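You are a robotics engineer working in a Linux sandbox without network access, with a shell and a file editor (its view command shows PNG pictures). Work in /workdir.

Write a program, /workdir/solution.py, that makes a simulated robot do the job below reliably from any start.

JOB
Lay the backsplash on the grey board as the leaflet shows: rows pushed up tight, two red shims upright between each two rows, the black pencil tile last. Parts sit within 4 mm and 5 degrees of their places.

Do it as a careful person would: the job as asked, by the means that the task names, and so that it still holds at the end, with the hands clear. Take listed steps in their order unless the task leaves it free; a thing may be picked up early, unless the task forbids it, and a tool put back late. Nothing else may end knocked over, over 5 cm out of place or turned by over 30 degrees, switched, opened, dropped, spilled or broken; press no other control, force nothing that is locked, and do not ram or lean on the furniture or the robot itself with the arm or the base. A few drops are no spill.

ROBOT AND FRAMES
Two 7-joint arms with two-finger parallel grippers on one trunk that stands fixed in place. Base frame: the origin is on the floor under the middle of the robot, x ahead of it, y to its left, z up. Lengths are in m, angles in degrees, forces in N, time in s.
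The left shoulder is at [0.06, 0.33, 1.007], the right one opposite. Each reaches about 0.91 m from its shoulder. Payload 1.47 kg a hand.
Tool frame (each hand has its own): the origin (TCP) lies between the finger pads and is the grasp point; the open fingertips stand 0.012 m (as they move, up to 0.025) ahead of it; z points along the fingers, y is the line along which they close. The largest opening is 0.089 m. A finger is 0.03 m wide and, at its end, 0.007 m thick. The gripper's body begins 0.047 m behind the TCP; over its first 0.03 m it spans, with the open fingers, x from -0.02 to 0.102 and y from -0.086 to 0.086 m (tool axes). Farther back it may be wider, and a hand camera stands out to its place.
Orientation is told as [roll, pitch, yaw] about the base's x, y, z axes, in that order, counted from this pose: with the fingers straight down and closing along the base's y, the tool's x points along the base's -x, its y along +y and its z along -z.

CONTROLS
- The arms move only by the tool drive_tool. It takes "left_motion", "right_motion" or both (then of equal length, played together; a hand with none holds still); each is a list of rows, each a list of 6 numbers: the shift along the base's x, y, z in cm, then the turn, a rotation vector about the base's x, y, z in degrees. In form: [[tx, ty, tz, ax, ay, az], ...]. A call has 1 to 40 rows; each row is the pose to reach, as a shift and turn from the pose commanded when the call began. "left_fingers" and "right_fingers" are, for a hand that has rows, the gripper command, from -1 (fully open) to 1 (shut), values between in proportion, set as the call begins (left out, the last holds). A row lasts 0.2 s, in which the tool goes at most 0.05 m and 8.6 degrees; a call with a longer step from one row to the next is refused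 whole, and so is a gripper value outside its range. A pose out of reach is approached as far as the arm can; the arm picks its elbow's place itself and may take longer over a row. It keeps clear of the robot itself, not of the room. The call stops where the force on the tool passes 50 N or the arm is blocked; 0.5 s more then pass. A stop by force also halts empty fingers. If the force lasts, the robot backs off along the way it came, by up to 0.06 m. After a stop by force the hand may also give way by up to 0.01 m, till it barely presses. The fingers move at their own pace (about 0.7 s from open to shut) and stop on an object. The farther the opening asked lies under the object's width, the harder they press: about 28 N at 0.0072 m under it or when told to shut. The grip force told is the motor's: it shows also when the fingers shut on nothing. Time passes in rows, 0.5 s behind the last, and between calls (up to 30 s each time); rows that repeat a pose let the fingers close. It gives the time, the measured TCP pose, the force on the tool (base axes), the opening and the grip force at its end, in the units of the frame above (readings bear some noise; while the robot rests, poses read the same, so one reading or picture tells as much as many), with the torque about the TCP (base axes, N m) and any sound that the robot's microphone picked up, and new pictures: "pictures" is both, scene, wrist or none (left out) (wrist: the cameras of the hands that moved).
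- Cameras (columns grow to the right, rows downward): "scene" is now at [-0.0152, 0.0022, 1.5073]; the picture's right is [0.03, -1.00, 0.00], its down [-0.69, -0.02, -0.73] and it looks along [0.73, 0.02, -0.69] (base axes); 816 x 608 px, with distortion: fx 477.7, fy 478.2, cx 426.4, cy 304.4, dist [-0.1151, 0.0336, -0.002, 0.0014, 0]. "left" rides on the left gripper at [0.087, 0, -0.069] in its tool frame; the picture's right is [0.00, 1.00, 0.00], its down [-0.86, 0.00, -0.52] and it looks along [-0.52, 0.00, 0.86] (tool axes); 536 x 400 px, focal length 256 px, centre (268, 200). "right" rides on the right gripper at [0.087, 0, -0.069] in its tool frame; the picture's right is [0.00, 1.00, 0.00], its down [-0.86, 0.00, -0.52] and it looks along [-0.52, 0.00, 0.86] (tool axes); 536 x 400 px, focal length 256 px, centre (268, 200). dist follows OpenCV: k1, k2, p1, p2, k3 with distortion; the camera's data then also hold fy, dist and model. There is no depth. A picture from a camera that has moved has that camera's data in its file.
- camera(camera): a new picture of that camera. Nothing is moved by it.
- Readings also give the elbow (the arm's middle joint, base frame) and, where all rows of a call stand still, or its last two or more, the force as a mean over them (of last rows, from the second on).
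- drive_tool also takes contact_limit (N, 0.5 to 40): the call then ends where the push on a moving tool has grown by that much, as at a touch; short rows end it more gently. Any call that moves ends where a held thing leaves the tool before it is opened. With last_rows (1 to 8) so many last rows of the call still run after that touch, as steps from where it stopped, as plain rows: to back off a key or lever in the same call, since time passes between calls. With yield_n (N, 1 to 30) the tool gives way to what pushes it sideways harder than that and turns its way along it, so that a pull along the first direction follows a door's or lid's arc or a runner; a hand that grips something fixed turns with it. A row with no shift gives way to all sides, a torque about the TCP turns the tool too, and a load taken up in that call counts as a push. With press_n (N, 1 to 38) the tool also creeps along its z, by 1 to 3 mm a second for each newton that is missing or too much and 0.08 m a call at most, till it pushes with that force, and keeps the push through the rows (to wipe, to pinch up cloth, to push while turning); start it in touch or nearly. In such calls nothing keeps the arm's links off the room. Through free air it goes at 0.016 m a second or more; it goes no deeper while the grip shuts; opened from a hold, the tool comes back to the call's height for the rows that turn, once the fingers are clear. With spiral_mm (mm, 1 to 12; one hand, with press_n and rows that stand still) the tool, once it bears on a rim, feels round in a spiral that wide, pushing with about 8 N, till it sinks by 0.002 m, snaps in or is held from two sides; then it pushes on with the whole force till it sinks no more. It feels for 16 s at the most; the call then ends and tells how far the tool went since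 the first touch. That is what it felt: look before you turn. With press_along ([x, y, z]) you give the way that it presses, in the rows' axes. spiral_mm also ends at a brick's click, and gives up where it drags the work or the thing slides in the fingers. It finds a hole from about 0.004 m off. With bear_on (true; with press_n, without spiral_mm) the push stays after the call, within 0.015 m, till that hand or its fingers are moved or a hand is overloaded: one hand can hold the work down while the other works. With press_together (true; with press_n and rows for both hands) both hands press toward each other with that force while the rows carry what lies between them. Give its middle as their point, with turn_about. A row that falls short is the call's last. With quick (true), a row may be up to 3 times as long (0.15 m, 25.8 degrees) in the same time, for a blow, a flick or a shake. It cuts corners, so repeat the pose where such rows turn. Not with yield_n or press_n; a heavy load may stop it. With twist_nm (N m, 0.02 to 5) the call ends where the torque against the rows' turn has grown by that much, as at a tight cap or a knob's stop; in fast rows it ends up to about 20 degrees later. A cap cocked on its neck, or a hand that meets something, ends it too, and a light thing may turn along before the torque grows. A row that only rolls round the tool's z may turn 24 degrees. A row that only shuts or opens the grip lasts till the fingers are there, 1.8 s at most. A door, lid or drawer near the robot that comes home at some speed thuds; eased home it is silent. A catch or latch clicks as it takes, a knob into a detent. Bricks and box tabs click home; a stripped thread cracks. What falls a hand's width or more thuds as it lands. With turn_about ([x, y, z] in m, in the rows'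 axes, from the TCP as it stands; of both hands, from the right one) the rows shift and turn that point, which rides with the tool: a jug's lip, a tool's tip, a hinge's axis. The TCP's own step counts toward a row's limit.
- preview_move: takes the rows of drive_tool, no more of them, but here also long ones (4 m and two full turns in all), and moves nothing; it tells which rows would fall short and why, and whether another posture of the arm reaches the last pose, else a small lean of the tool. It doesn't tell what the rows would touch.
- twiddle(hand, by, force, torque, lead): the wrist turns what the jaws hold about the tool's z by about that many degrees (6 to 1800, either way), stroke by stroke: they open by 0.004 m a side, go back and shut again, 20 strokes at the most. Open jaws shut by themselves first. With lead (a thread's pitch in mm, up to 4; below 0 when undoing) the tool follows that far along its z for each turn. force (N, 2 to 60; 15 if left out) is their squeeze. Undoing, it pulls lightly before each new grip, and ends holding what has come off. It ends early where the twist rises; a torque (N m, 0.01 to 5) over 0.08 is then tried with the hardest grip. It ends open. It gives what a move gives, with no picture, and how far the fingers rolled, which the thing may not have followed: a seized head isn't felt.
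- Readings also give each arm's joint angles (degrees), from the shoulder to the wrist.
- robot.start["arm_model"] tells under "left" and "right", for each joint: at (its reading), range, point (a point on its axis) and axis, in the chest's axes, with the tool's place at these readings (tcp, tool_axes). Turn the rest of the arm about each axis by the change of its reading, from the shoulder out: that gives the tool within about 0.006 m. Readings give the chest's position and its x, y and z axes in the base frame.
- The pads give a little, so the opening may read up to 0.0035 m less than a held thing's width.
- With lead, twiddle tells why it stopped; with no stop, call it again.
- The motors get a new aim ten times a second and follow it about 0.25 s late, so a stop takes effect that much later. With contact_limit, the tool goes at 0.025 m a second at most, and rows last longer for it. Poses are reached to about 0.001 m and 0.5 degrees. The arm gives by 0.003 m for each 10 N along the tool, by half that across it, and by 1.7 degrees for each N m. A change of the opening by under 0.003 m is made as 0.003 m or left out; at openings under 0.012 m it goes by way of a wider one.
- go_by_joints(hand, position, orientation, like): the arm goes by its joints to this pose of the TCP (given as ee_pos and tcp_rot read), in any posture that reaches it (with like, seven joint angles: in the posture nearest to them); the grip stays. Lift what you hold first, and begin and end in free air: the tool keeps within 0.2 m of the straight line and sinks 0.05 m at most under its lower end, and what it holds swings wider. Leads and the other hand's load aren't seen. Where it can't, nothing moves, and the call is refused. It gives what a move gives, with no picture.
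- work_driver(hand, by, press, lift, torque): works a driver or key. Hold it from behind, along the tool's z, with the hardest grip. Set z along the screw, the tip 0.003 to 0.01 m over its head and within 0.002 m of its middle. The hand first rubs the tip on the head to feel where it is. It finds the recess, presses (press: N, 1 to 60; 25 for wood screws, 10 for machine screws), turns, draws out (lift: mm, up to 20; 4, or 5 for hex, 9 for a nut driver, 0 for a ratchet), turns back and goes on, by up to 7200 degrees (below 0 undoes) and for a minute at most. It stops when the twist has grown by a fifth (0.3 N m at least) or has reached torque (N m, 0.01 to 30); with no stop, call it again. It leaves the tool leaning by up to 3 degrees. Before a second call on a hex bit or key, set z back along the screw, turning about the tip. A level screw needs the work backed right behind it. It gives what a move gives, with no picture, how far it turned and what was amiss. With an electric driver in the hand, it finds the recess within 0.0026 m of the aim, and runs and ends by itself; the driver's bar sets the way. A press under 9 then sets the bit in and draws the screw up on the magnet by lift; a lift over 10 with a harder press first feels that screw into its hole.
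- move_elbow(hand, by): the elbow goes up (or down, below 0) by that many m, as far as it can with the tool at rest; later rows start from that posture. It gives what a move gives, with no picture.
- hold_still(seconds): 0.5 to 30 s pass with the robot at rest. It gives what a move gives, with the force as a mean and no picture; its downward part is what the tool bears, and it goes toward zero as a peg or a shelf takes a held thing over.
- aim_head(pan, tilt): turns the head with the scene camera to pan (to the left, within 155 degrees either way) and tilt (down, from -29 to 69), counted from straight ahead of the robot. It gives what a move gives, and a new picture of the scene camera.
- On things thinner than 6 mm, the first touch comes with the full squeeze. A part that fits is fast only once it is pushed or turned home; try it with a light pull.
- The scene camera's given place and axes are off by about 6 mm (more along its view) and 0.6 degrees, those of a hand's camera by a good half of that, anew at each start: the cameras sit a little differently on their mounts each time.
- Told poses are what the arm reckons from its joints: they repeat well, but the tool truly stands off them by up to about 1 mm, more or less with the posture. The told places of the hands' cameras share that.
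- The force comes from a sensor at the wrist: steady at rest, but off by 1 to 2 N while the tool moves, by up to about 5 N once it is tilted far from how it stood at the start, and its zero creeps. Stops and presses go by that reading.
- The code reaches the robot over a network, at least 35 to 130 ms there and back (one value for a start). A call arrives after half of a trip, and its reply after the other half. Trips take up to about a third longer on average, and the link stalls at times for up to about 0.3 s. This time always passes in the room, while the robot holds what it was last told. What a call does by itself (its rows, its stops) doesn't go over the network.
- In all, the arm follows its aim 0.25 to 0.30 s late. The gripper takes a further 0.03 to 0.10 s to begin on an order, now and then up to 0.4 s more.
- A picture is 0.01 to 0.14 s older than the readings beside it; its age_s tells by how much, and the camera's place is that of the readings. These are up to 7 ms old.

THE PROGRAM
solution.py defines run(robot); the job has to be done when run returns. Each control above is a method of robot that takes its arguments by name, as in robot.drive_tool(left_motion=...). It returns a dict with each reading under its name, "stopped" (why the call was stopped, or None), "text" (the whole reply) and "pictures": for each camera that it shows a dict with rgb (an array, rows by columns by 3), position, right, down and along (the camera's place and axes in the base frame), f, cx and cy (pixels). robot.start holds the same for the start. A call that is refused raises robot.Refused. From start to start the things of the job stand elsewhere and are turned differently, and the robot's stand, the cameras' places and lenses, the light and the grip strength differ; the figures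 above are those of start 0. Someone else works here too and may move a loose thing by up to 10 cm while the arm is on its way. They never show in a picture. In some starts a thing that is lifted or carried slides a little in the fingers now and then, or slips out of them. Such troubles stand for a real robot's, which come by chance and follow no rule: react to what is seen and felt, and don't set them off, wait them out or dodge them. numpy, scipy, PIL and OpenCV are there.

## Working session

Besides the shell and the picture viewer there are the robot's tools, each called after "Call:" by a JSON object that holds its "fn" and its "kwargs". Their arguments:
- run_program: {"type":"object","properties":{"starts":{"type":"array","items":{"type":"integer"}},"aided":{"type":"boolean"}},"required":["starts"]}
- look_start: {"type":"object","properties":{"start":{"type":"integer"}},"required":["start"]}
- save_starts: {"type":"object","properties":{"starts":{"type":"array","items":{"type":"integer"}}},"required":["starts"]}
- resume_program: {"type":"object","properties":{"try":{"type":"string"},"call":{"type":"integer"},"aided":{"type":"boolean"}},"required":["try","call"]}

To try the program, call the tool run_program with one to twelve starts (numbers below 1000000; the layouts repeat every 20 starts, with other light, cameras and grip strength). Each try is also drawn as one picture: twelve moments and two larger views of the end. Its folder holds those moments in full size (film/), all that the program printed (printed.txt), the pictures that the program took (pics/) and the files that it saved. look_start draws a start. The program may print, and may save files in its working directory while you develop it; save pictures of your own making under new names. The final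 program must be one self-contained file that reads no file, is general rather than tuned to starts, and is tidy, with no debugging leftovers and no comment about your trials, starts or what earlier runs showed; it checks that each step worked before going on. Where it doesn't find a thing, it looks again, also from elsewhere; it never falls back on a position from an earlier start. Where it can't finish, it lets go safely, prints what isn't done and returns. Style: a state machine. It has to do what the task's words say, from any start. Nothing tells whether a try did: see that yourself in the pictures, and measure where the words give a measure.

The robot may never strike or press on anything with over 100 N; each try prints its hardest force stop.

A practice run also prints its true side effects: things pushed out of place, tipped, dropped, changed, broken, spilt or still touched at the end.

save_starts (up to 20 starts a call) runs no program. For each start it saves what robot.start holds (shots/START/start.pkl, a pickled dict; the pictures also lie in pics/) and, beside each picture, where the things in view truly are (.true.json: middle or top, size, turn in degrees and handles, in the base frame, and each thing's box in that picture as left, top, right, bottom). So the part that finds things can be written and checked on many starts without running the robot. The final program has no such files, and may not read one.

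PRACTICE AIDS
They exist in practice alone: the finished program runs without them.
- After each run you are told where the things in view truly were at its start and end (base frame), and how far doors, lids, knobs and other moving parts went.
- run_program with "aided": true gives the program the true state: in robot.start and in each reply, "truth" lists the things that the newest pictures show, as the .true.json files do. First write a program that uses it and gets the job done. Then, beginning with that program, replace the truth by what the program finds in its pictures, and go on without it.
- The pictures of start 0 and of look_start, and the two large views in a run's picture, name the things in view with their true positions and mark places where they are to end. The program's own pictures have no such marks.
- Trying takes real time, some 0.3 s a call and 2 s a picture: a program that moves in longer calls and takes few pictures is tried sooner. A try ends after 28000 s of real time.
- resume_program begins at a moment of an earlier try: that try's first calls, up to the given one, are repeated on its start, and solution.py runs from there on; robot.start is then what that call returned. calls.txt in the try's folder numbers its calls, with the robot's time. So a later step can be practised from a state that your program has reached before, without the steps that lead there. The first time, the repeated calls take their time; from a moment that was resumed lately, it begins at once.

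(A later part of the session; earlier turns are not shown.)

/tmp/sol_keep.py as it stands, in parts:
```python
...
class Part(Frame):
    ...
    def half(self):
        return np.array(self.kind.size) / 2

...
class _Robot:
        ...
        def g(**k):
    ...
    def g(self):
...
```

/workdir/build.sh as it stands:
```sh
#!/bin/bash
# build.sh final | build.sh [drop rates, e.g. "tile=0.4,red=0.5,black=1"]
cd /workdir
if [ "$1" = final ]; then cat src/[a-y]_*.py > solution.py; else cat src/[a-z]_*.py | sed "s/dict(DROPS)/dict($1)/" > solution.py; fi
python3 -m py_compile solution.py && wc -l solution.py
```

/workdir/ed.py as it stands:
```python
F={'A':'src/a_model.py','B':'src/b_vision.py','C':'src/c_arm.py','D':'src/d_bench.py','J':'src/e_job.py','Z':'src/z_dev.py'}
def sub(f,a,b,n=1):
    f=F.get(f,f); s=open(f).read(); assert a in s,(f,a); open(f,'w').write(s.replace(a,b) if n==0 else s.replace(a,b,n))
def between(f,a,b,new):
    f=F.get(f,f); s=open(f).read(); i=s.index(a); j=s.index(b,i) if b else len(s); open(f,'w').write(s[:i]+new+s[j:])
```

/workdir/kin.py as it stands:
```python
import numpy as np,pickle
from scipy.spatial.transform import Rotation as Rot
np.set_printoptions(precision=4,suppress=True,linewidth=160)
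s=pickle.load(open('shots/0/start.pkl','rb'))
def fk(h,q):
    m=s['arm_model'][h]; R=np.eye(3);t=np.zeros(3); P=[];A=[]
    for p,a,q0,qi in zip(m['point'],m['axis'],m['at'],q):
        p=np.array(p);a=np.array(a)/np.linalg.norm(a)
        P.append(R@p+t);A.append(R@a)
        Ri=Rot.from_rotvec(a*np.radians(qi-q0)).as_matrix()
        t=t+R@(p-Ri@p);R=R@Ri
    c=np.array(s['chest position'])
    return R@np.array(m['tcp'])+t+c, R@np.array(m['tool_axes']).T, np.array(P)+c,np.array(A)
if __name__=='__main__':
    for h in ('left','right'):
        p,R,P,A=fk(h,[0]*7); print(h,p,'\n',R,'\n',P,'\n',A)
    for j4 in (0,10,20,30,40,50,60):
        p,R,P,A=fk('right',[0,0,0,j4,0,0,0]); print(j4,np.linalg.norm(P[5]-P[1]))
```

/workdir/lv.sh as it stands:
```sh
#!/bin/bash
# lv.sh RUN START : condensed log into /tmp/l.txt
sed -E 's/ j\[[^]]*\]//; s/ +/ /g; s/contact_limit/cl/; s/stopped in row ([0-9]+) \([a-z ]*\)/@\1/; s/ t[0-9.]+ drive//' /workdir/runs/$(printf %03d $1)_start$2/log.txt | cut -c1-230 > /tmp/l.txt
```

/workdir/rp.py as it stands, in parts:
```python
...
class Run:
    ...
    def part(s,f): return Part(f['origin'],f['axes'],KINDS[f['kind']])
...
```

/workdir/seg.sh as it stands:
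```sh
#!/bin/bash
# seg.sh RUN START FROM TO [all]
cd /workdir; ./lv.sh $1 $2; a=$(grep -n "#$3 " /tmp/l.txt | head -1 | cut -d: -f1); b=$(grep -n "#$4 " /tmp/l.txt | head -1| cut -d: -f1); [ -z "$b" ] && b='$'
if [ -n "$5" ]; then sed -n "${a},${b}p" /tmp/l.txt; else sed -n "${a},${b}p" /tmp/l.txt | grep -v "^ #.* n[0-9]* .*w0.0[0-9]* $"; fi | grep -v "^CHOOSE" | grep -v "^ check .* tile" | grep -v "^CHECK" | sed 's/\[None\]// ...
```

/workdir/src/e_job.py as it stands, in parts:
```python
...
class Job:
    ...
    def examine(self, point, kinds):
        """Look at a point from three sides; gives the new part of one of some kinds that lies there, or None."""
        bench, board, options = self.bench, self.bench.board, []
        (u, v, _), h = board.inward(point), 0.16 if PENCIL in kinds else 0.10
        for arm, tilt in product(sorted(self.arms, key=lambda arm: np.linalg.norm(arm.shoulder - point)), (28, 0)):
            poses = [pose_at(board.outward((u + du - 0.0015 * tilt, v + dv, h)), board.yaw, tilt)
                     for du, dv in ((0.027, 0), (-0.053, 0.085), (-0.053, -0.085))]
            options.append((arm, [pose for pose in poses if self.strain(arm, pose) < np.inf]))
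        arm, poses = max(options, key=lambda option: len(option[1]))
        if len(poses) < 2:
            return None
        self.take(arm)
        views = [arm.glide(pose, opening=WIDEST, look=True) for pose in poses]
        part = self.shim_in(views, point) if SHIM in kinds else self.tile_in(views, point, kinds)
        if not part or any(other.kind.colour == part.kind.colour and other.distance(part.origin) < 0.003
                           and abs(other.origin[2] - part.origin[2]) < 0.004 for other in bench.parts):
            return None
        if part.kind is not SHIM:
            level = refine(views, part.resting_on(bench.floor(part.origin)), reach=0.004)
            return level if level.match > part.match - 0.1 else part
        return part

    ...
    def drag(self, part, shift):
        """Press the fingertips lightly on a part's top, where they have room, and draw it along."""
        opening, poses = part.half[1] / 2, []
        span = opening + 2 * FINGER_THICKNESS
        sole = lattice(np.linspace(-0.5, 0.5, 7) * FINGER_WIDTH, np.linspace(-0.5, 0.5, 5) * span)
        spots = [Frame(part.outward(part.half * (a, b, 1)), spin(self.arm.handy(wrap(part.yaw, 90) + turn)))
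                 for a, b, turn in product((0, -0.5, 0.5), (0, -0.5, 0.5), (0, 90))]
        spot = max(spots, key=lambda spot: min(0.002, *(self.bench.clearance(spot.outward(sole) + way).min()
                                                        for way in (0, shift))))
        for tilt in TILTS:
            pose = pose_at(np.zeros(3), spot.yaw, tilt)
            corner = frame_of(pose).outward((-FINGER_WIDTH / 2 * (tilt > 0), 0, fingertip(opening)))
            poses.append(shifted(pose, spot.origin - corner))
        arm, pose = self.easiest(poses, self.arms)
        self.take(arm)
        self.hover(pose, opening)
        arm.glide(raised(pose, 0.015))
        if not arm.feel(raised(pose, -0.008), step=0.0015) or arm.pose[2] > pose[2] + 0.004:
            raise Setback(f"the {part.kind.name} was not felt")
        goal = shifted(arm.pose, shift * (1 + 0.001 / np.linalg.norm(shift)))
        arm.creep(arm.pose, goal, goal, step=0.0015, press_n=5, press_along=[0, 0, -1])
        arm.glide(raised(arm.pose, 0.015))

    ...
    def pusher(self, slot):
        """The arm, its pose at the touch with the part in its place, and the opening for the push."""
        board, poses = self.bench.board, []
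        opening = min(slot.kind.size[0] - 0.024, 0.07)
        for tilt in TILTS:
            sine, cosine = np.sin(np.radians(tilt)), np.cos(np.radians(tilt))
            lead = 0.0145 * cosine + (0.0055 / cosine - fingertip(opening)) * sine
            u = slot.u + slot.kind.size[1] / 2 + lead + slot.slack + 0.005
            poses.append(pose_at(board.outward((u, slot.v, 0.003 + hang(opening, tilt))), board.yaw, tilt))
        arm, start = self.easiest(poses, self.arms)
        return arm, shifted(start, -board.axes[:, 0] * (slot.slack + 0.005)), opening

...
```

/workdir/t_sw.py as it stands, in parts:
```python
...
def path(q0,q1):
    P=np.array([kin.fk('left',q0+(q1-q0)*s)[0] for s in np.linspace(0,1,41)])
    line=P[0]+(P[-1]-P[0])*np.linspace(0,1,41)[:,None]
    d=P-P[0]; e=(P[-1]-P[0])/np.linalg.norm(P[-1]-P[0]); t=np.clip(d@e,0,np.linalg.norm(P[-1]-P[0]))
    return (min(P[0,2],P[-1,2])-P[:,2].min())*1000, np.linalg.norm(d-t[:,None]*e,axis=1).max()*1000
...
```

```bash
cd /workdir && ./seg.sh 25 33 19 42 all | cut -c1-170; echo; ./seg.sh 25 34 360 372 all | cut -c1-170; ./seg.sh 25 34 19 25 all | cut -c1-170;
```

```text
 #19 r n13 [ 105.8 -301.2 77.6] rot[ -0.1 0. -179.5] F[-0.3 -0.4 -0.2] w0.0799 PIC 
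 TRUE blue half tile [ 104. -302. -5.7] 0.0 tilt 0
 seen blue half tile  [ 104.2 -300.2 -6. ] rpy [ 0. 0. -0.4] m1.00 ('right', array([-0.1, 0. , 0. ]), 0.018)
GRIP [blue half tile of row 1 at -110 mm]
 #20 r n5 [ 104. -300.1 31.8] rot[ -0.1 0. 180. ] F[-0.1 -0.3 0.3] w0.0612 
 #21 r n8 [ 104.2 -299.9 14.6] rot[ -0.1 0. 180. ] F[ 0. -0.2 0. ] w0.0612 cl=4.0 
 #22 r n4 [ 104.1 -299.7 14.8] rot[ -0.1 0. 180. ] F[ 0.1 -0.4 0.2] w0.0500 
CARRY [blue half tile of row 1 at -110 mm]
 #23 r n22 [ 36.3 -110.2 77.7] rot[ 0. -0.1 -89.9] F[-0.2 0. -0.4] w0.0500 
SET_DOWN [blue half tile of row 1 at -110 mm]
 #24 r n3 [ 36.1 -107.3 77.6] rot[ 0. -0.1 -89.9] F[-0.1 -0.2 0.2] w0.0500 
 #25 r n3 [ 35.6 -106. 44.7] rot[ 0. -0.1 -89.9] F[ 0. -0.2 -0.3] w0.0500 
 #26 r n11 [ 36. -106.9 29.2] rot[ 0. -0.1 -89.9] F[-0.3 -0.3 -0.4] w0.0500 cl=3.0 
 #27 r n4 [ 36. -109.5 28.7] rot[ 0. -0.1 -89.9] F[-0.2 -0.2 -0.3] w0.0500 cl=3.0 
 #28 r n13 [ 36.2 -109.7 26.2] rot[ 0. 0. -89.9] F[ 0. -0.4 -0.1] w0.0500 cl=3.0 @6: TOUCH
 #29 r n4 [ 36.1 -109.7 26.2] rot[ 0. 0. -89.9] F[-0.3 -0.6 0. ] w0.0540 
INSPECT [blue half tile of row 1 at -110 mm]
 #30 r n5 [ 36.1 -110.1 86.6] rot[ 0. 0. -89.9] F[-0.2 -0.1 -0.1] w0.0540 PIC 
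 TRUE blue half tile [ 36.1 -78.7 5.3] 91.0 tilt 0
 SETBACK the blue half tile of row 1 at -110 mm is not where it was put
RECOVER [blue half tile of row 1 at -110 mm]
 #31 r n3 [ 36. -110. 98.8] rot[ 0. -0.1 -89.9] F[-0.3 -0.5 -0.1] w0.0540 
SEEK [blue half tile of row 1 at -110 mm]
 #32 r n19 [-121.7 -430.4 269.3] rot[ -0.3 0.1 -179.9] F[-0.1 -0.2 0.1] w0.0540 
 #33 t93.2 go_by r n0 [-122.1 -429.7 269.2] rot[ -0.3 0. -179.9] F[-0.4 -0.4 0. ] w0.0540 
 #34 camera
 #35 r n16 [ 22.6 -78.3 99.5] rot[ 0.2 28.1 -179.5] F[-0.4 0.1 0.7] w0.0888 PIC 
 TRUE blue half tile [ 36.1 -78.7 5.3] 91.0 tilt 0
 #36 r n6 [-57.2 6.6 100.2] rot[ 0.3 28.1 -179.5] F[-0.2 0.1 0.9] w0.0888 PIC 
 #37 r n8 [ -57.1 -162.8 99.3] rot[ 0.2 28.1 -179.5] F[-0.1 0. 0.8] w0.0888 PIC 
 examined [ 38. -78. 2.] -> ('blue half tile  [ 36.4 -77.7 5. ] rpy [0. 0. 0.7] m1.00', (0.05, 0.05, 0.01)) | TRUE blue half tile [ 36.1 -78.7 5.3] y91 t0.0
APPROACH 
 #38 r n7 [ 36.6 -77.6 78.3] rot[ -0.1 0. -179. ] F[ 0.2 -0.1 0.4] w0.0799 PIC 
 TRUE blue half tile [ 36.1 -78.7 5.3] 91.0 tilt 0
 seen blue half tile  [ 35.7 -77.8 5. ] rpy [0. 0. 0.5] m1.00 ('right', array([0.8, 0. , 0. ]), 0.018)
GRIP 
 #39 r n5 [ 35.8 -77.9 36.5] rot[ 0. 0. -179.] F[ 0.1 -0.1 0. ] w0.0608 
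 #40 r n6 [ 35.8 -77.6 25.2] rot[ 0. 0. -179.] F[-0.1 -0.2 -0.1] w0.0608 cl=4.0 
 #41 r n4 [ 36.1 -77.2 26.5] rot[ 0.1 0.1 -179. ] F[0.3 0.2 1.6] w0.0500 
PARK 
 #42 r n18 [ 150.6 -474.7 78.7] rot[ 0. 0.1 -179.8] F[-0.1 -0.5 -0.5] w0.0500 

 #360 r n9 [ 82. -174.8 78. ] rot[ 0.4 -0.1 -179.1] F[-0.9 0.8 -0.3] w0.0463 PIC 
 seen pencil tile  [ 83.2 -175.4 -3. ] rpy [0. 0. 1.7] m1.00 ('right', array([1.5, 0. , 0. ]), np.float64(0.006500000000000001))
FREE [pencil tile of row 5 at +0 mm]
 #361 r n3 [ 83.2 -174.7 80.6] rot[ 0.4 -0.1 -179. ] F[-0.8 0.8 -0.2] w0.0047 
 #362 r n3 [ 82.8 -175.3 44.7] rot[ 0.4 -0.1 -179.1] F[-1. 0.7 -0.2] w0.0047 
 #363 r n16 [ 83.3 -175.3 29.9] rot[ 0.4 -0.1 -179. ] F[-1. 0.8 0.1] w0.0047 cl=3.0 @13: TOUCH
 #364 r n9 [ 84.3 -184.3 29.4] rot[ 0.1 0. -179. ] F[-0.7 1.1 3.9] w0.0000 press_n=5 
 #365 r n3 [ 83.3 -184.6 41.8] rot[ 0.2 -0.3 -179. ] F[-1.1 0.7 -0.3] w0.0039 @3: the held thing left the tool
 SETBACK a part slipped from the right hand
RECOVER [pencil tile of row 5 at +0 mm]
 #366 r n4 [ 82.7 -184.4 99.4] rot[ 0.2 -0.2 -179. ] F[-0.7 1.1 -0.4] w0.0039 
SEEK [pencil tile of row 5 at +0 mm]
 #367 r n11 [ -69. -329.8 269.2] rot[ 0.3 -0.2 179.6] F[-0.6 0.9 -0.4] w0.0039 
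 #368 camera
 #369 r n10 [ 63.1 -179.6 160.4] rot[ 0. 27.7 179.2] F[-1. 0.6 -0.1] w0.0884 PIC 
 #370 r n6 [-16.7 -95.4 159.6] rot[ 0.1 27.7 179.1] F[-0.9 0.8 -0.3] w0.0884 PIC 
 #371 r n8 [ -17.1 -265.3 160.2] rot[ 0. 27.7 179.1] F[-1. 1.1 -0.1] w0.0884 PIC 
 examined [ 78. -180. 5.] -> ('pencil tile  [ 84.2 -185.3 -3. ] rpy [0. 0. 2.7] m0.91', (0.269, 0.016, 0.016)) | TRUE 
 #372 r n13 [149.9 0.2 130. ] rot[ 0.4 -0.5 179.4] F[-0.7 0.9 -0.3] w0.0000 PIC 
 #19 camera
 loose blue half tile  [ 124.6 -320.5 -6. ] rpy [ 0. 0. -5.3] m1.00
 loose blue tile  [ 23.5 -385.4 -6. ] rpy [ 0. 0. -24.9] m1.00
 loose blue tile  [ 175.1 -406.8 -6. ] rpy [ 0. 0. 23.] m1.00
 loose green half tile  [140.3 380.2 -6. ] rpy [ 0. 0. -1.4] m1.00
 loose pencil tile  [ 84.7 -175.3 -3. ] rpy [0. 0. 2.1] m1.00
 loose green tile  [ 10.9 -265.2 -6. ] rpy [ 0. 0. 36.4] m1.00
 loose green half tile  [ 218.8 -259.9 -6. ] rpy [0. 0. 4.5] m1.00
 loose white tile  [ 19.3 401.7 -6. ] rpy [0. 0. 0.5] m1.00
 loose white tile  [ 40.7 204.7 -6. ] rpy [0. 0. 4.2] m1.00
 loose white tile  [163.4 312. -6. ] rpy [ 0. 0. -1.4] m1.00
 loose white tile  [ 16.7 280.7 -6. ] rpy [ 0. 0. -3.4] m1.00
 loose white tile  [174.3 202.5 -6. ] rpy [ 0. 0. -7.6] m1.00
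 loose white half tile  [213.9 428.6 -6. ] rpy [ 0. 0. -11.9] m1.00
 loose shim  [ 294. -351.4 13. ] rpy [ 0. 0. 90.] m1.00
 loose shim  [ 293.7 -289.4 13. ] rpy [ 0. 0. 90.] m1.00
 loose shim  [ 293.1 -227.2 13. ] rpy [ 0. 0. 90.] m1.00
 loose shim  [293.3 351.8 13. ] rpy [ 0. 0. 90.] m1.00
 loose shim  [293.4 289.9 13. ] rpy [ 0. 0. 90.] m1.00
 loose shim  [292.7 228. 13. ] rpy [ 0. 0. 90.] m1.00
 cpu 2.7
APPROACH [blue half tile of row 1 at -110 mm]
 #20 r n11 [ 124.7 -320.7 77.7] rot[ -0.1 -0.2 174.7] F[-0.1 0.1 0.3] w0.0796 PIC 
 TRUE blue half tile [ 125.4 -319.4 -5.8] -6.0 tilt 0
 seen blue half tile  [ 124.9 -320.1 -6. ] rpy [ 0. 0. -5.2] m1.00 ('right', array([-5.4, 0. , 0. ]), 0.018)
GRIP [blue half tile of row 1 at -110 mm]
 #21 r n5 [ 124.4 -319.6 26.2] rot[ -0.1 -0.2 174.7] F[0.1 0.1 0.2] w0.0608 
 #22 r n6 [ 124.9 -320.3 14.3] rot[ -0.1 -0.2 174.7] F[0. 0.1 0.1] w0.0608 cl=4.0 
 #23 r n4 [ 124.9 -320.3 14.4] rot[ -0.1 -0.2 174.7] F[-0.1 0.2 0.1] w0.0000 
 SETBACK the fingers missed the blue half tile
RECOVER [blue half tile of row 1 at -110 mm]
 #24 r n4 [ 124.9 -320.3 14.4] rot[ -0.1 -0.2 174.7] F[0. 0.1 0.2] w0.0039 
 #25 r n5 [ 125.2 -320. 99.7] rot[ -0.1 -0.2 174.7] F[ 0.2 0. -0.2] w0.0039 
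```

```bash
cd /workdir && ./seg.sh 25 31 452 480 all | cut -c1-170; grep "check pencil" runs/025_start*/log.txt | cut -c1-170; ls runs/025_start31/pics | tail -22; ls runs/025_start31/film
```

```text
 #452 r n6 [ 10. -0.1 130.2] rot[ -0.5 14.8 -180. ] F[ 0.5 0.2 -1.4] w0.0000 PIC 
 TRUE green tile [ 25.3 -26.8 5.3] 90.0 tilt 0
 check shim  [ 52.5 110.7 20. ] rpy [ 1.3 -0. 90.8] m1.00 err [0.3 0.7 0.8]
 check shim  [ 52.3 -110.1 20. ] rpy [ 0.6 0. 89.6] m1.00 err [ 0.1 -0.1 -0.4]
 check shim  [106.5 109.5 20. ] rpy [ 0.5 -0. 90.9] m1.00 err [-0.1 -0.5 0.9]
 check shim  [ 106.6 -110.7 20. ] rpy [ 0.4 0. 89.1] m1.00 err [-0. -0.7 -0.9]
 check shim  [160.9 110. 20. ] rpy [ 0.2 -0. 90.9] m1.00 err [-0.1 0. 0.9]
 check shim  [ 160.9 -110.2 20. ] rpy [ 0.3 0. 88.9] m0.95 err [-0.1 -0.2 -1.1]
APPROACH [pencil tile of row 5 at +0 mm]
 #453 r n18 [ 135.5 -430.2 81.6] rot[ -0.6 19.4 -179.8] F[ 0.6 0. -1.4] w0.0461 PIC 
 seen pencil tile  [ 134.3 -430.9 -3. ] rpy [0. 0. 0.1] m0.89 ('right', array([ 0.1, 20. , 0. ]), 0.018)
GRIP [pencil tile of row 5 at +0 mm]
 #454 r n5 [ 134.2 -431.4 38.4] rot[ -0.1 20.2 179.9] F[ 0.6 0.2 -1.4] w0.0274 
 #455 r n8 [ 134.5 -431.4 22.1] rot[ -0.1 20.2 179.9] F[ 0.5 0.3 -1.2] w0.0274 cl=4.0 
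 #456 r n4 [ 134.4 -431.4 22.1] rot[ -0.1 20.2 179.9] F[-0.2 0.4 -0.2] w0.0158 
CARRY [pencil tile of row 5 at +0 mm]
 #457 r n38 [231.8 0.6 85.1] rot[ 0.2 20.3 -90.1] F[ 0.5 0.2 -2.8] w0.0158 
SET_DOWN [pencil tile of row 5 at +0 mm]
 #458 r n5 [232.1 -9.8 69.5] rot[ 0.1 15.4 -90.1] F[ 0.5 0.3 -2.5] w0.0158 
 #459 r n30 [232.3 -9.1 42.6] rot[ 0.1 15.8 -90.2] F[ 0.8 0.5 -1.6] w0.0158 cl=3.0 @21: TOUCH
 #460 r n3 [232.3 -9.8 45.4] rot[ 0.1 15.5 -90.1] F[ 0.7 0. -2.6] w0.0158 
 #461 r n35 [233.3 3.3 46.1] rot[ 0.1 15.5 -90.1] F[ 0.4 -0.9 -2.2] w0.0158 cl=2.5 @15: TOUCH
 #462 r n1 [232. 2.9 45.5] rot[ 0.1 15.5 -90.1] F[ 0.6 0.2 -2.7] w0.0158 
 #463 r n10 [232.4 1.1 36.6] rot[ 0. 19.4 -90.1] F[ 0.3 -0.4 -2.7] w0.0158 cl=3.0 
 #464 r n13 [231.8 0.9 34.2] rot[ 0. 19.4 -90.1] F[ 0.4 -0.1 -2.5] w0.0158 cl=3.0 @6: TOUCH
 #465 r n4 [231.8 0.9 34.2] rot[ 0. 19.4 -90.1] F[ 0.6 -0.2 -1.2] w0.0205 
INSPECT [pencil tile of row 5 at +0 mm]
 #466 r n5 [232.6 0.5 93.7] rot[ 0. 19.4 -90.1] F[ 0.5 -0.1 -1.5] w0.0205 PIC 
 laid pencil tile  [232.2 1.1 8. ] rpy [ 0. 0. 90.] m0.88 err [11. 1.1 -0. ]
PUSH [pencil tile of row 5 at +0 mm]
 #467 r n27 [-119.6 -530. 269. ] rot[ 0.1 0.3 -180. ] F[ 0.4 0.2 -1.1] w0.0205 
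 #468 l n20 [259.3 -0.1 77.9] rot[ 0.1 0.3 -179.6] F[-0.7 -0.4 -0.2] w0.0698 
 #469 l n3 [259.8 -0. 40.6] rot[ 0.1 0.3 -179.6] F[-0.4 -0.5 -0.1] w0.0698 
 #470 l n7 [259.9 -0. 21.8] rot[ 0.1 0.3 -179.6] F[-0.9 -0.7 0.2] w0.0698 cl=4.0 
 #471 l n31 [244.2 0.3 21.8] rot[ 0.1 0.3 -179.8] F[ 1.3 -0.4 -0.4] w0.0698 cl=5.0 @27: TOUCH
 #472 l n5 [259.1 0.2 73.6] rot[ 0.1 0.3 -179.6] F[-0.5 -0.5 0. ] w0.0698 
 laid pencil tile  [221.7 1.1 8. ] rpy [ 0. 0. 90.] m0.90 err [0.5 1.1 0. ]
 #473 l n6 [149.3 -0.2 129.7] rot[ 0.1 0.3 -179.6] F[-0.3 -1. -0.2] w0.0000 PIC 
 TRUE white tile [133.3 -26.8 5.3] -90.0 tilt 0
 #474 l n6 [ 9.2 0.1 129.7] rot[ 0.3 15.4 -179.5] F[-0.6 -0.3 -0.2] w0.0000 PIC 
 TRUE green tile [ 25.3 -26.8 5.3] 90.0 tilt 0
 check shim  [ 52.4 111.2 20. ] rpy [ 1. -0. 91.] m0.71 err [0.2 1.2 1. ]
 check shim  [ 52.4 -109.6 20. ] rpy [ 0.9 0. 89.5] m1.00 err [ 0.2 0.4 -0.5]
 check shim  [106.5 109.4 20. ] rpy [ 0.4 -0. 91.2] m1.00 err [-0.1 -0.6 1.2]
 check shim  [ 106.7 -110.4 20. ] rpy [ 1. 0. 88.7] m1.00 err [ 0.1 -0.4 -1.3]
 check shim  [160.7 109.8 20. ] rpy [ 0.2 -0. 91.5] m0.98 err [-0.3 -0.2 1.5]
 check shim  [ 160.8 -109.6 20. ] rpy [ 0.5 0. 88.4] m1.00 err [-0.2 0.4 -1.6]
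FINISH [pencil tile of row 5 at +0 mm]
 #475 l n14 [-119.3 310.1 269.8] rot[ 0.3 0.5 -179.6] F[-0.5 -0.4 -0.3] w0.0000 
EVENTS 49:SHIFT | 98:SHIFT | 117:carry:a part slipped from the left hand | 132:SHIFT | 192:carry:a part slipped from the right hand | 207:SHIFT | 216:carry:the right arm 
runs/025_start30/log.txt:  check pencil tile uvh [221.6  -1.3   8. ] rpy [ 0.   0.  90.1] m0.88 err [ 0.4 -1.3  0.1]
runs/025_start30/log.txt:  check pencil tile uvh [221.3  -0.3   8. ] rpy [ 0.  0. 90.] m0.76 err [ 0.1 -0.3 -0. ]
runs/025_start31/log.txt:  check pencil tile uvh [220.4   0.3   8. ] rpy [ 0.  0. 90.] m1.00 err [-0.8  0.3 -0. ]
runs/025_start32/log.txt:  check pencil tile uvh [220.6  -0.3   8. ] rpy [ 0.  0. 90.] m0.88 err [-0.6 -0.3 -0. ]
runs/025_start33/log.txt:  check pencil tile uvh [220.3   0.6   8. ] rpy [ 0.  0. 90.] m1.00 err [-0.9  0.6  0. ]
runs/025_start34/log.txt:  check pencil tile uvh [220.3  -0.7   8. ] rpy [ 0.  0. 90.] m0.91 err [-0.9 -0.7  0. ]
runs/025_start35/log.txt:  check pencil tile uvh [220.5  -1.    8. ] rpy [ 0.  0. 90.] m0.86 err [-0.7 -1.   0. ]
runs/025_start36/log.txt:  check pencil tile uvh [220.7   0.8   8. ] rpy [ 0.  0. 90.] m0.80 err [-0.5  0.8  0. ]
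runs/025_start37/log.txt:  check pencil tile uvh [219.9  -1.    8. ] rpy [ 0.   0.  90.1] m0.89 err [-1.3 -1.   0.1]
runs/025_start38/log.txt:  check pencil tile uvh [220.2   0.7   8. ] rpy [ 0.   0.  90.1] m0.84 err [-1.   0.7  0.1]
runs/025_start38/log.txt:  check pencil tile uvh [220.5  -0.7   8. ] rpy [ 0.   0.  90.1] m0.97 err [-0.7 -0.7  0.1]
runs/025_start39/log.txt:  check pencil tile uvh [221.8  -0.1   8. ] rpy [ 0.  0. 90.] m0.91 err [ 0.6 -0.1  0. ]
494_scene.json
494_scene.png
495_right.json
495_right.png
496_right.json
496_right.png
497_right.json
497_right.png
498_right.json
498_right.png
507_right.json
507_right.png
508_right.json
508_right.png
509_right.json
509_right.png
523_right.json
523_right.png
530_left.json
530_left.png
531_left.json
531_left.png
00_0s.png
01_48s.png
02_79s.png
03_130s.png
04_206s.png
05_299s.png
06_437s.png
07_568s.png
08_705s.png
09_881s.png
10_1034s.png
11_1164s.png
```

```bash
cd /workdir/runs/025_start31/pics && ls *.png | tail -22 | tr '\n' ' '; cd /workdir; python3 - <<'E'
import cv2,glob,numpy as np
fs=sorted(glob.glob('runs/025_start31/pics/*_right.png')+glob.glob('runs/025_start31/pics/*_left.png'))[-15:]
print([f.split('/')[-1] for f in fs])
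sel=[fs[i] for i in (0,2,4,6,8,11)]
ims=[cv2.putText(cv2.imread(f),f.split('/')[-1],(5,20),0,0.7,(0,255,255),2) for f in sel]
cv2.imwrite('v_pen.png',np.vstack([np.hstack(ims[:3]),np.hstack(ims[3:])]))
E
```

```text
446_right.png 456_right.png 457_right.png 470_left.png 471_left.png 473_right.png 482_scene.png 483_right.png 484_right.png 485_right.png 486_right.png 494_scene.png 495_right.png 496_right.png 497_right.png 498_right.png 507_right.png 508_right.png 509_right.png 523_right.png 530_left.png 531_left.png ['473_right.png', '483_right.png', '484_right.png', '485_right.png', '486_right.png', '495_right.png', '496_right.png', '497_right.png', '498_right.png', '507_right.png', '508_right.png', '509_right.png', '523_right.png', '530_left.png', '531_left.png']
```

View /workdir/v_pen.png

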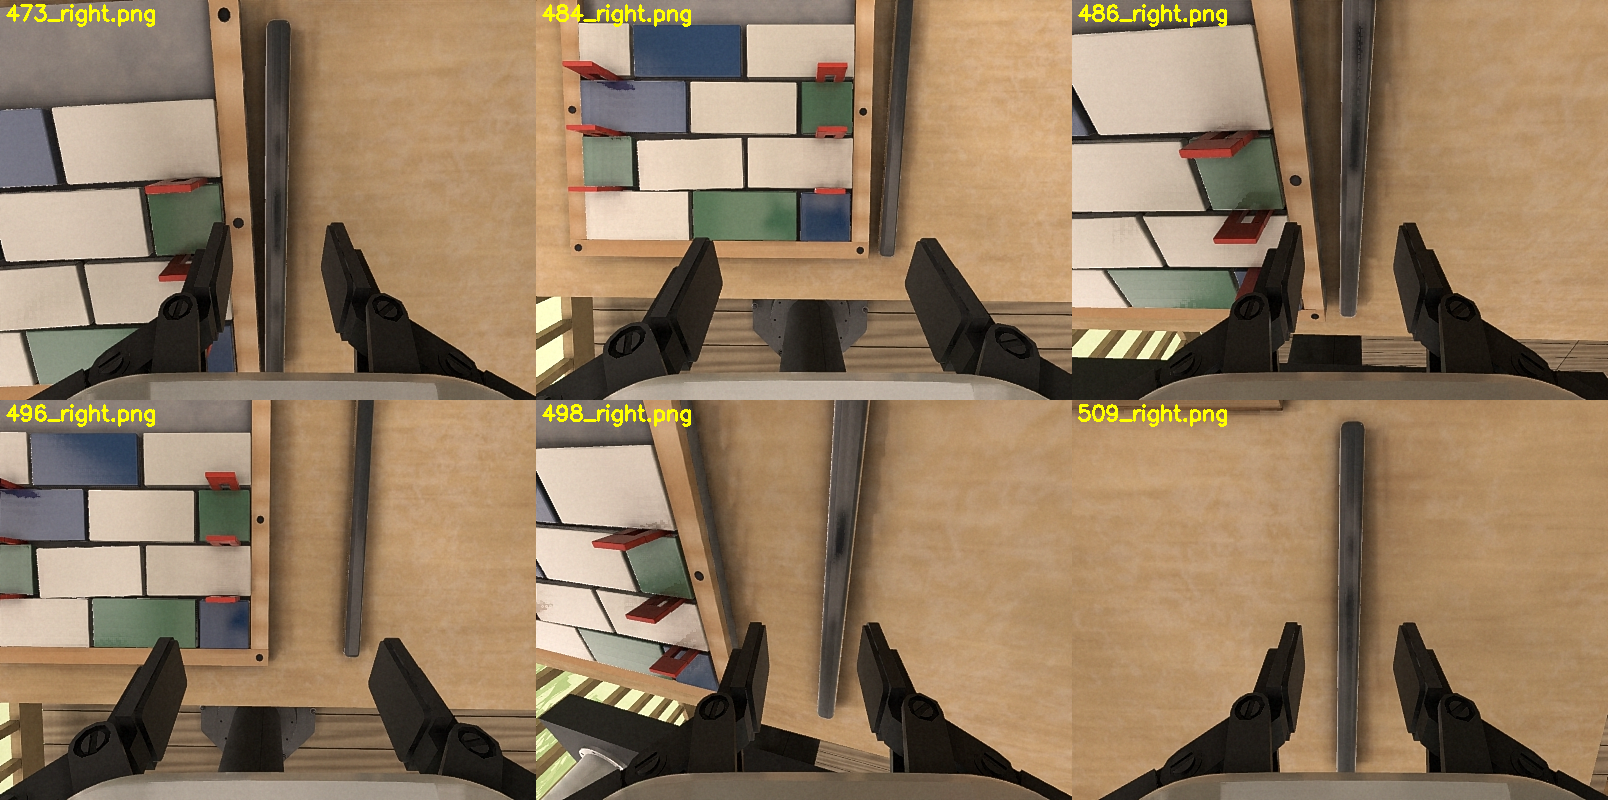

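```bash
cd /workdir && grep "#2\(0[3-9]\|1[0-8]\) " runs/025_start31/log.txt | cut -c1-170; grep -h "fell short" runs/0{19,20,21,22,25}*/log.txt | grep -v EVENTS | sort | uniq -c; python3 -c "
import kin;print(kin.s['arm_model']['right']['range'])"; python3 - <<'E'
import pickle,glob,numpy as np
# free fit versus level fit in examine, for tiles and the pencil
import sys; sys.path.insert(0,'/workdir')
for d in sorted(glob.glob('/workdir/runs/02[0125]_*')):
    try: r=pickle.load(open(d+'/rec.pkl','rb'))
    except Exception: continue
    F=r['fits']; z0=r['board'][0][2]
    for i,f in enumerate(F):
        if f['state']=='seek' and len(f['views'])>1 and tuple(f['freedom'])==(0.01,0.01,0,0,0,10) and f['kind']!='shim':
            free=max((g for g in F[max(0,i-14):i] if g['views']==f['views'] and g['reach']==0.004),key=lambda g:g['out'][2])
            if free['out'][2]-f['out'][2]>0.03: print(d[-10:],f['kind'],'free %.2f level %.2f'%(free['out'][2],f['out'][2]),'h %.1f vs %.1f'%((free['out'][0][2]-z0)*1000,(f['out'][0][2]-z0)*1000),'slope',np.degrees(np.arcsin(free['out'][1][2,:2])).round(1))
E
```

```text
   #203 t502.0 drive l n16 uvh[ 25.1 -25.   85.2] rot[  0.4   0.  180. ] F[-0.3 -0.3  0. ] w0.0130 j[-15  13  48 130 -13  42  42]  
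   #204 t503.2 drive l n3 uvh[ 24.3 -25.6  50.4] rot[  0.4  -0.1 180. ] F[ 0.1 -0.2 -0.4] w0.0130 j[-11  18  44 131 -20  38  47]  
   #205 t506.4 drive l n16 uvh[ 25.1 -25.7  35.8] rot[  0.4   0.  180. ] F[ 0.  -0.2 -0.2] w0.0130 j[-10  20  42 131 -23  36  49] contact_limit=3.0 stopped in row 13 (lef
   #206 t507.9 drive l n5 uvh[ 25.7 -27.4  35.4] rot[   0.2    0.  -180. ] F[-0.7  2.4  4.4] w0.0133 j[ -9  21  41 130 -23  36  49] press_n=5 
   #207 t509.1 drive l n3 uvh[ 24.8 -28.4  48.5] rot[  0.4   0.  180. ] F[-0.1  0.1 -0.3] w0.0130 j[-10  18  43 130 -20  37  47]  
   #208 t510.7 drive l n5 uvh[ 24.7 -28.1 110.4] rot[  0.4   0.  180. ] F[-0.2 -0.5 -0.1] w0.0130 j[-15   9  48 129  -9  46  39]  PIC 
   #209 t512.5 drive l n6 uvh[150.   -0.3 130. ] rot[  0.4   0.  179.9] F[-0.2  0.2 -0.1] w0.0000 j[-12  27  41 104 -20  57  37]  PIC 
   #210 t514.3 drive l n6 uvh[ 10.2   0.3 129.6] rot[   0.4   15.  -180. ] F[-0.1  0.  -0.2] w0.0000 j[-14 -11  48 145   0  30  34]  PIC 
   #211 t518.1 drive l n14 uvh[-120.   310.5  269.4] rot[  0.3   0.2 179.8] F[-0.1 -0.4 -0.5] w0.0000 j[-17 -45  -3 145  -2  80 -19]  
   #212 t521.8 drive r n15 uvh[ 170.7 -408.9   79.3] rot[ -0.5   9.8 178.6] F[ 0.6 -0.1 -0.6] w0.0796 j[ 131  -28 -126  121  -38   38   31]  PIC 
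   #213 t523.7 drive r n5 uvh[ 170.7 -408.9   28.2] rot[ -0.5   9.8 178.6] F[ 0.4  0.2 -0.6] w0.0608 j[ 137  -34 -133  121  -47   33   37]  
   #214 t525.4 drive r n6 uvh[ 170.6 -409.6   17.3] rot[ -0.5   9.8 178.6] F[ 0.5  0.1 -0.6] w0.0608 j[ 139  -35 -136  121  -48   31   38] contact_limit=4.0 
   #215 t527.0 drive r n4 uvh[ 170.5 -409.7   17.1] rot[ -0.5   9.8 178.6] F[ 0.8  0.  -0.6] w0.0500 j[ 139  -35 -136  121  -48   31   38]  
   #216 t531.2 drive r n22 uvh[145.2   3.7  79.9] rot[   0.1    9.8 -104.6] F[ 0.2  0.1 -1.5] w0.0500 j[175 -83 -90  77 -83  82  -3]  
   #217 t536.9 drive r n26 uvh[-119.5 -530.6  269.6] rot[  -0.5    0.2 -179.9] F[ 0.4  0.3 -1.3] w0.0500 j[ 74 -90 -40 138 -48 121  44]  
   #218 t539.5 go_by r n0 uvh[-119.8 -529.3  268.8] rot[ -0.2  -0.1 179.9] F[ 0.   0.2 -1.8] w0.0500 j[-20 -45  -1 145   0  80 -20]  
     30   SETBACK the left arm fell short of its aim
     30   SETBACK the right arm fell short of its aim
[[-175.0, 175.0], [-116.0, 118.0], [-175.0, 175.0], [-3.0, 181.0], [-175.0, 175.0], [-95.0, 178.0], [-175.0, 175.0]]
020_start4 upturned tile free 1.00 level 0.92 h -4.4 vs -6.0 slope [ 0.5 -0.5]
020_start4 upturned tile free 1.00 level 0.79 h -4.1 vs -6.0 slope [ 0.4 -0.6]
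020_start4 upturned tile free 1.00 level 0.82 h -4.1 vs -6.0 slope [-0.4 -0.4]
020_start4 upturned tile free 1.00 level 0.85 h -4.2 vs -6.0 slope [-0.1 -0.2]
021_start5 upturned tile free 0.98 level 0.95 h 3.4 vs 4.0 slope [1.3 1.9]
022_start1 green tile free 0.99 level 0.38 h 5.7 vs -6.0 slope [ 6.6 11.7]
022_start1 white tile free 1.00 level 0.42 h 15.6 vs 5.0 slope [-4.3 -6.9]
022_start1 pencil tile free 0.92 level 0.64 h 14.5 vs 8.0 slope [-2.7 -4.5]
22_start18 green tile free 1.00 level 0.97 h -5.0 vs -6.0 slope [ 0.4 -0.1]
22_start18 blue tile free 1.00 level 0.55 h 10.5 vs 5.0 slope [-4.7 -2.5]
22_start18 green half tile free 0.99 level 0.41 h 5.2 vs -6.0 slope [ -6.9 -14.6]
22_start18 white tile free 0.99 level 0.59 h 11.3 vs 5.0 slope [-2.8 -7.5]
22_start18 pencil tile free 0.96 level 0.66 h 12.0 vs -3.0 slope [-5.2  5.2]
22_start22 blue tile free 0.99 level 0.42 h 14.1 vs 5.0 slope [-2.4  1.7]
22_start22 blue tile free 0.99 level 0.34 h 14.4 vs 5.0 slope [-3.1  1.6]
22_start22 pencil tile free 0.95 level 0.73 h 14.4 vs 8.0 slope [-2.5 -6.5]
022_start8 white tile free 1.00 level 0.58 h 12.8 vs 5.0 slope [-5.7  3.7]
022_start8 green tile free 0.99 level 0.70 h 14.2 vs 13.0 slope [3.2 2.3]
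022_start8 white tile free 1.00 level 0.48 h 5.7 vs -6.0 slope [-12.   -0.8]
022_start8 pencil tile free 0.90 level 0.72 h 13.5 vs 8.0 slope [-1.3  5.7]
25_start31 pencil tile free 1.00 level 0.89 h -0.5 vs -3.0 slope [0.4 2. ]
25_start31 pencil tile free 1.00 level 0.90 h -0.3 vs -3.0 slope [ 0.4 15.4]
25_start32 white tile free 1.00 level 0.97 h -4.3 vs -6.0 slope [-0.5  0.2]
25_start34 pencil tile free 1.00 level 0.91 h -0.2 vs -3.0 slope [0.  6.5]
25_start39 white tile free 1.00 level 0.93 h 6.7 vs 5.0 slope [ 0.  -0.1]
```

```bash
cd /workdir && python3 - <<'E'
from ed import *
sub('J','return level if level.match > part.match - 0.1 else part','return level if level.match > part.match - 0.15 else part')
sub('J','opening, poses = part.half[1] / 2, []','opening, poses = max(part.half[1] / 2, 0.007), []')
sub('J','lead = 0.0145 * cosine','lead = 0.015 * cosine')
E
./build.sh "black=1,times=6"
```

```text
1832 solution.py
```

Call:
{"fn": "run_program", "kwargs": {"starts": [31,34,45], "aided": true}}

```text
start 31: the program ran to its end; ended at 1453 s after 573 calls; force stops 0; side effects: none; picture: runs/026_start31/film.png
truly, at the start (base frame, m): white tile middle [0.445, 0.315, 0.745], turned 3.0 degrees; green tile middle [0.443, -0.15, 0.745], turned -24.0 degrees; blue half tile middle [0.561, -0.214, 0.745], turned 3.0 degrees; green half tile middle [0.556, 0.507, 0.745], turned -8.0 degrees; white tile middle [0.589, 0.399, 0.745], turned 1.0 degrees; white tile middle [0.456, 0.53, 0.745], turned -7.0 degrees; tile shim middle [0.715, -0.118, 0.764], turned -90.0 degrees; blue tile middle [0.591, -0.3, 0.745], turned 0.0 degrees; white tile middle [0.458, 0.419, 0.745], turned 19.0 degrees; green half tile middle [0.574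, -0.138, 0.745], turned 30.0 degrees; tile shim middle [0.715, 0.4, 0.764], turned -90.0 degrees; tile shim middle [0.715, -0.18, 0.764], turned -90.0 degrees; white half tile middle [0.646, 0.494, 0.745], turned 20.0 degrees; blue tile middle [0.437, -0.295, 0.745], turned 13.0 degrees; white tile middle [0.608, 0.315, 0.745], turned 20.0 degrees; tile shim middle [0.715, 0.338, 0.764], turned -90.0 degrees
truly, at the end (base frame, m): white tile middle [0.445, 0.192, 0.756], turned -90.0 degrees; green tile middle [0.445, 0.084, 0.756], turned 90.0 degrees; blue half tile middle [0.445, 0.001, 0.756], turned 90.0 degrees; green half tile middle [0.499, 0.22, 0.756], turned -90.0 degrees; white tile middle [0.499, 0.028, 0.756], turned -90.0 degrees; white tile middle [0.608, 0.027, 0.756], turned -90.0 degrees; tile shim middle [0.581, 0.219, 0.771], turned -90.0 degrees; tile shim middle [0.472, -0.001, 0.771], turned -90.0 degrees; blue tile middle [0.553, 0.192, 0.756], turned 90.0 degrees; white tile middle [0.498, 0.136, 0.756], turned -91.0 degrees; green half tile middle [0.553, 0.001, 0.756], turned 90.0 degrees; tile shim middle [0.526, 0.219, 0.771], turned -90.0 degrees; tile shim middle [0.526, -0.001, 0.771], turned -90.0 degrees; white half tile middle [0.608, 0.218, 0.756], turned -90.0 degrees; blue tile middle [0.607, 0.139, 0.756], turned 90.0 degrees; white tile middle [0.553, 0.081, 0.756], turned -90.0 degrees
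The backsplash is laid.
calls 573 t 1453.2 setbacks 7

start 34: the program ran to its end; ended at 1345 s after 584 calls; force stops 0; side effects: none; picture: runs/026_start34/film.png
truly, at the start (base frame, m): white tile middle [0.41, 0.115, 0.745], turned 4.0 degrees; green tile middle [0.38, -0.355, 0.745], turned 36.0 degrees; blue half tile middle [0.494, -0.41, 0.745], turned -6.0 degrees; green half tile middle [0.51, 0.29, 0.745], turned -2.0 degrees; white tile middle [0.533, 0.221, 0.745], turned -2.0 degrees; white tile middle [0.389, 0.311, 0.745], turned 0.0 degrees; tile shim middle [0.665, 0.262, 0.764], turned -90.0 degrees; tile shim middle [0.665, -0.318, 0.764], turned -90.0 degrees; blue tile middle [0.544, -0.497, 0.745], turned 23.0 degrees; white tile middle [0.387, 0.19, 0.745], turned -4.0 degrees; green half tile middle [0.588, -0.349, 0.745], turned 4.0 degrees; tile shim middle [0.665, 0.2, 0.764], turned -90.0 degrees; tile shim middle [0.665, -0.38, 0.764], turned -90.0 degrees; white half tile middle [0.584, 0.338, 0.745], turned -12.0 degrees; blue tile middle [0.393, -0.475, 0.745], turned -25.0 degrees; white tile middle [0.544, 0.112, 0.745], turned -8.0 degrees
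truly, at the end (base frame, m): white tile middle [0.395, -0.009, 0.756], turned -90.0 degrees; green tile middle [0.395, -0.117, 0.756], turned 90.0 degrees; blue half tile middle [0.395, -0.201, 0.756], turned 90.0 degrees; green half tile middle [0.449, 0.019, 0.756], turned -90.0 degrees; white tile middle [0.45, -0.063, 0.756], turned -90.0 degrees; white tile middle [0.557, -0.173, 0.756], turned -90.0 degrees; tile shim middle [0.531, 0.02, 0.771], turned -90.0 degrees; tile shim middle [0.422, -0.2, 0.771], turned -90.0 degrees; blue tile middle [0.558, -0.062, 0.756], turned 90.0 degrees; white tile middle [0.449, -0.173, 0.756], turned -90.0 degrees; green half tile middle [0.503, -0.199, 0.756], turned 90.0 degrees; tile shim middle [0.476, 0.02, 0.771], turned -90.0 degrees; tile shim middle [0.476, -0.2, 0.771], turned -90.0 degrees; white half tile middle [0.558, 0.018, 0.756], turned -90.0 degrees; blue tile middle [0.503, -0.008, 0.756], turned 90.0 degrees; white tile middle [0.503, -0.119, 0.756], turned -90.0 degrees
Not done: the pencil tile of row 5 at +0 mm is off its place.
calls 584 t 1344.9 setbacks 31

start 45: the program ran to its end; ended at 1471 s after 622 calls; force stops 0; side effects: none; picture: runs/026_start45/film.png
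truly, at the start (base frame, m): white tile middle [0.484, 0.155, 0.745], turned -3.0 degrees; green tile middle [0.497, -0.327, 0.745], turned 153.0 degrees; blue half tile middle [0.609, -0.29, 0.745], turned 3.0 degrees; green half tile middle [0.614, 0.336, 0.745], turned -5.0 degrees; white tile middle [0.63, 0.255, 0.745], turned 12.0 degrees; white tile middle [0.508, 0.388, 0.745], turned -14.0 degrees; tile shim middle [0.765, 0.312, 0.764], turned -90.0 degrees; tile shim middle [0.765, -0.268, 0.764], turned -90.0 degrees; blue tile middle [0.661, -0.45, 0.745], turned -12.0 degrees; white tile middle [0.498, 0.264, 0.745], turned 5.0 degrees; green half tile middle [0.68, -0.359, 0.745], turned -1.0 degrees; tile shim middle [0.765, 0.25, 0.764], turned -90.0 degrees; tile shim middle [0.765, -0.33, 0.764], turned -90.0 degrees; white half tile middle [0.688, 0.354, 0.745], turned -7.0 degrees; blue tile middle [0.521, -0.468, 0.745], turned 19.0 degrees; white tile middle [0.646, 0.163, 0.745], turned 0.0 degrees
truly, at the end (base frame, m): white tile middle [0.657, -0.122, 0.756], turned -89.0 degrees; green tile middle [0.495, -0.067, 0.756], turned -90.0 degrees; blue half tile middle [0.495, -0.151, 0.756], turned 90.0 degrees; green half tile middle [0.549, 0.07, 0.756], turned -90.0 degrees; white tile middle [0.55, -0.012, 0.756], turned -90.0 degrees; white tile middle [0.603, -0.067, 0.756], turned -91.0 degrees; tile shim middle [0.522, 0.069, 0.771], turned -90.0 degrees; tile shim middle [0.522, -0.15, 0.771], turned -90.0 degrees; blue tile middle [0.603, 0.043, 0.756], turned 90.0 degrees; white tile middle [0.549, -0.122, 0.756], turned -90.0 degrees; green half tile middle [0.603, -0.15, 0.756], turned 90.0 degrees; tile shim middle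 [0.576, 0.069, 0.771], turned -90.0 degrees; tile shim middle [0.576, -0.152, 0.771], turned -90.0 degrees; white half tile middle [0.658, 0.07, 0.756], turned -90.0 degrees; blue tile middle [0.658, -0.012, 0.756], turned 90.0 degrees; white tile middle [0.495, 0.042, 0.756], turned -90.0 degrees
The backsplash is laid.
calls 622 t 1471.4 setbacks 31
```

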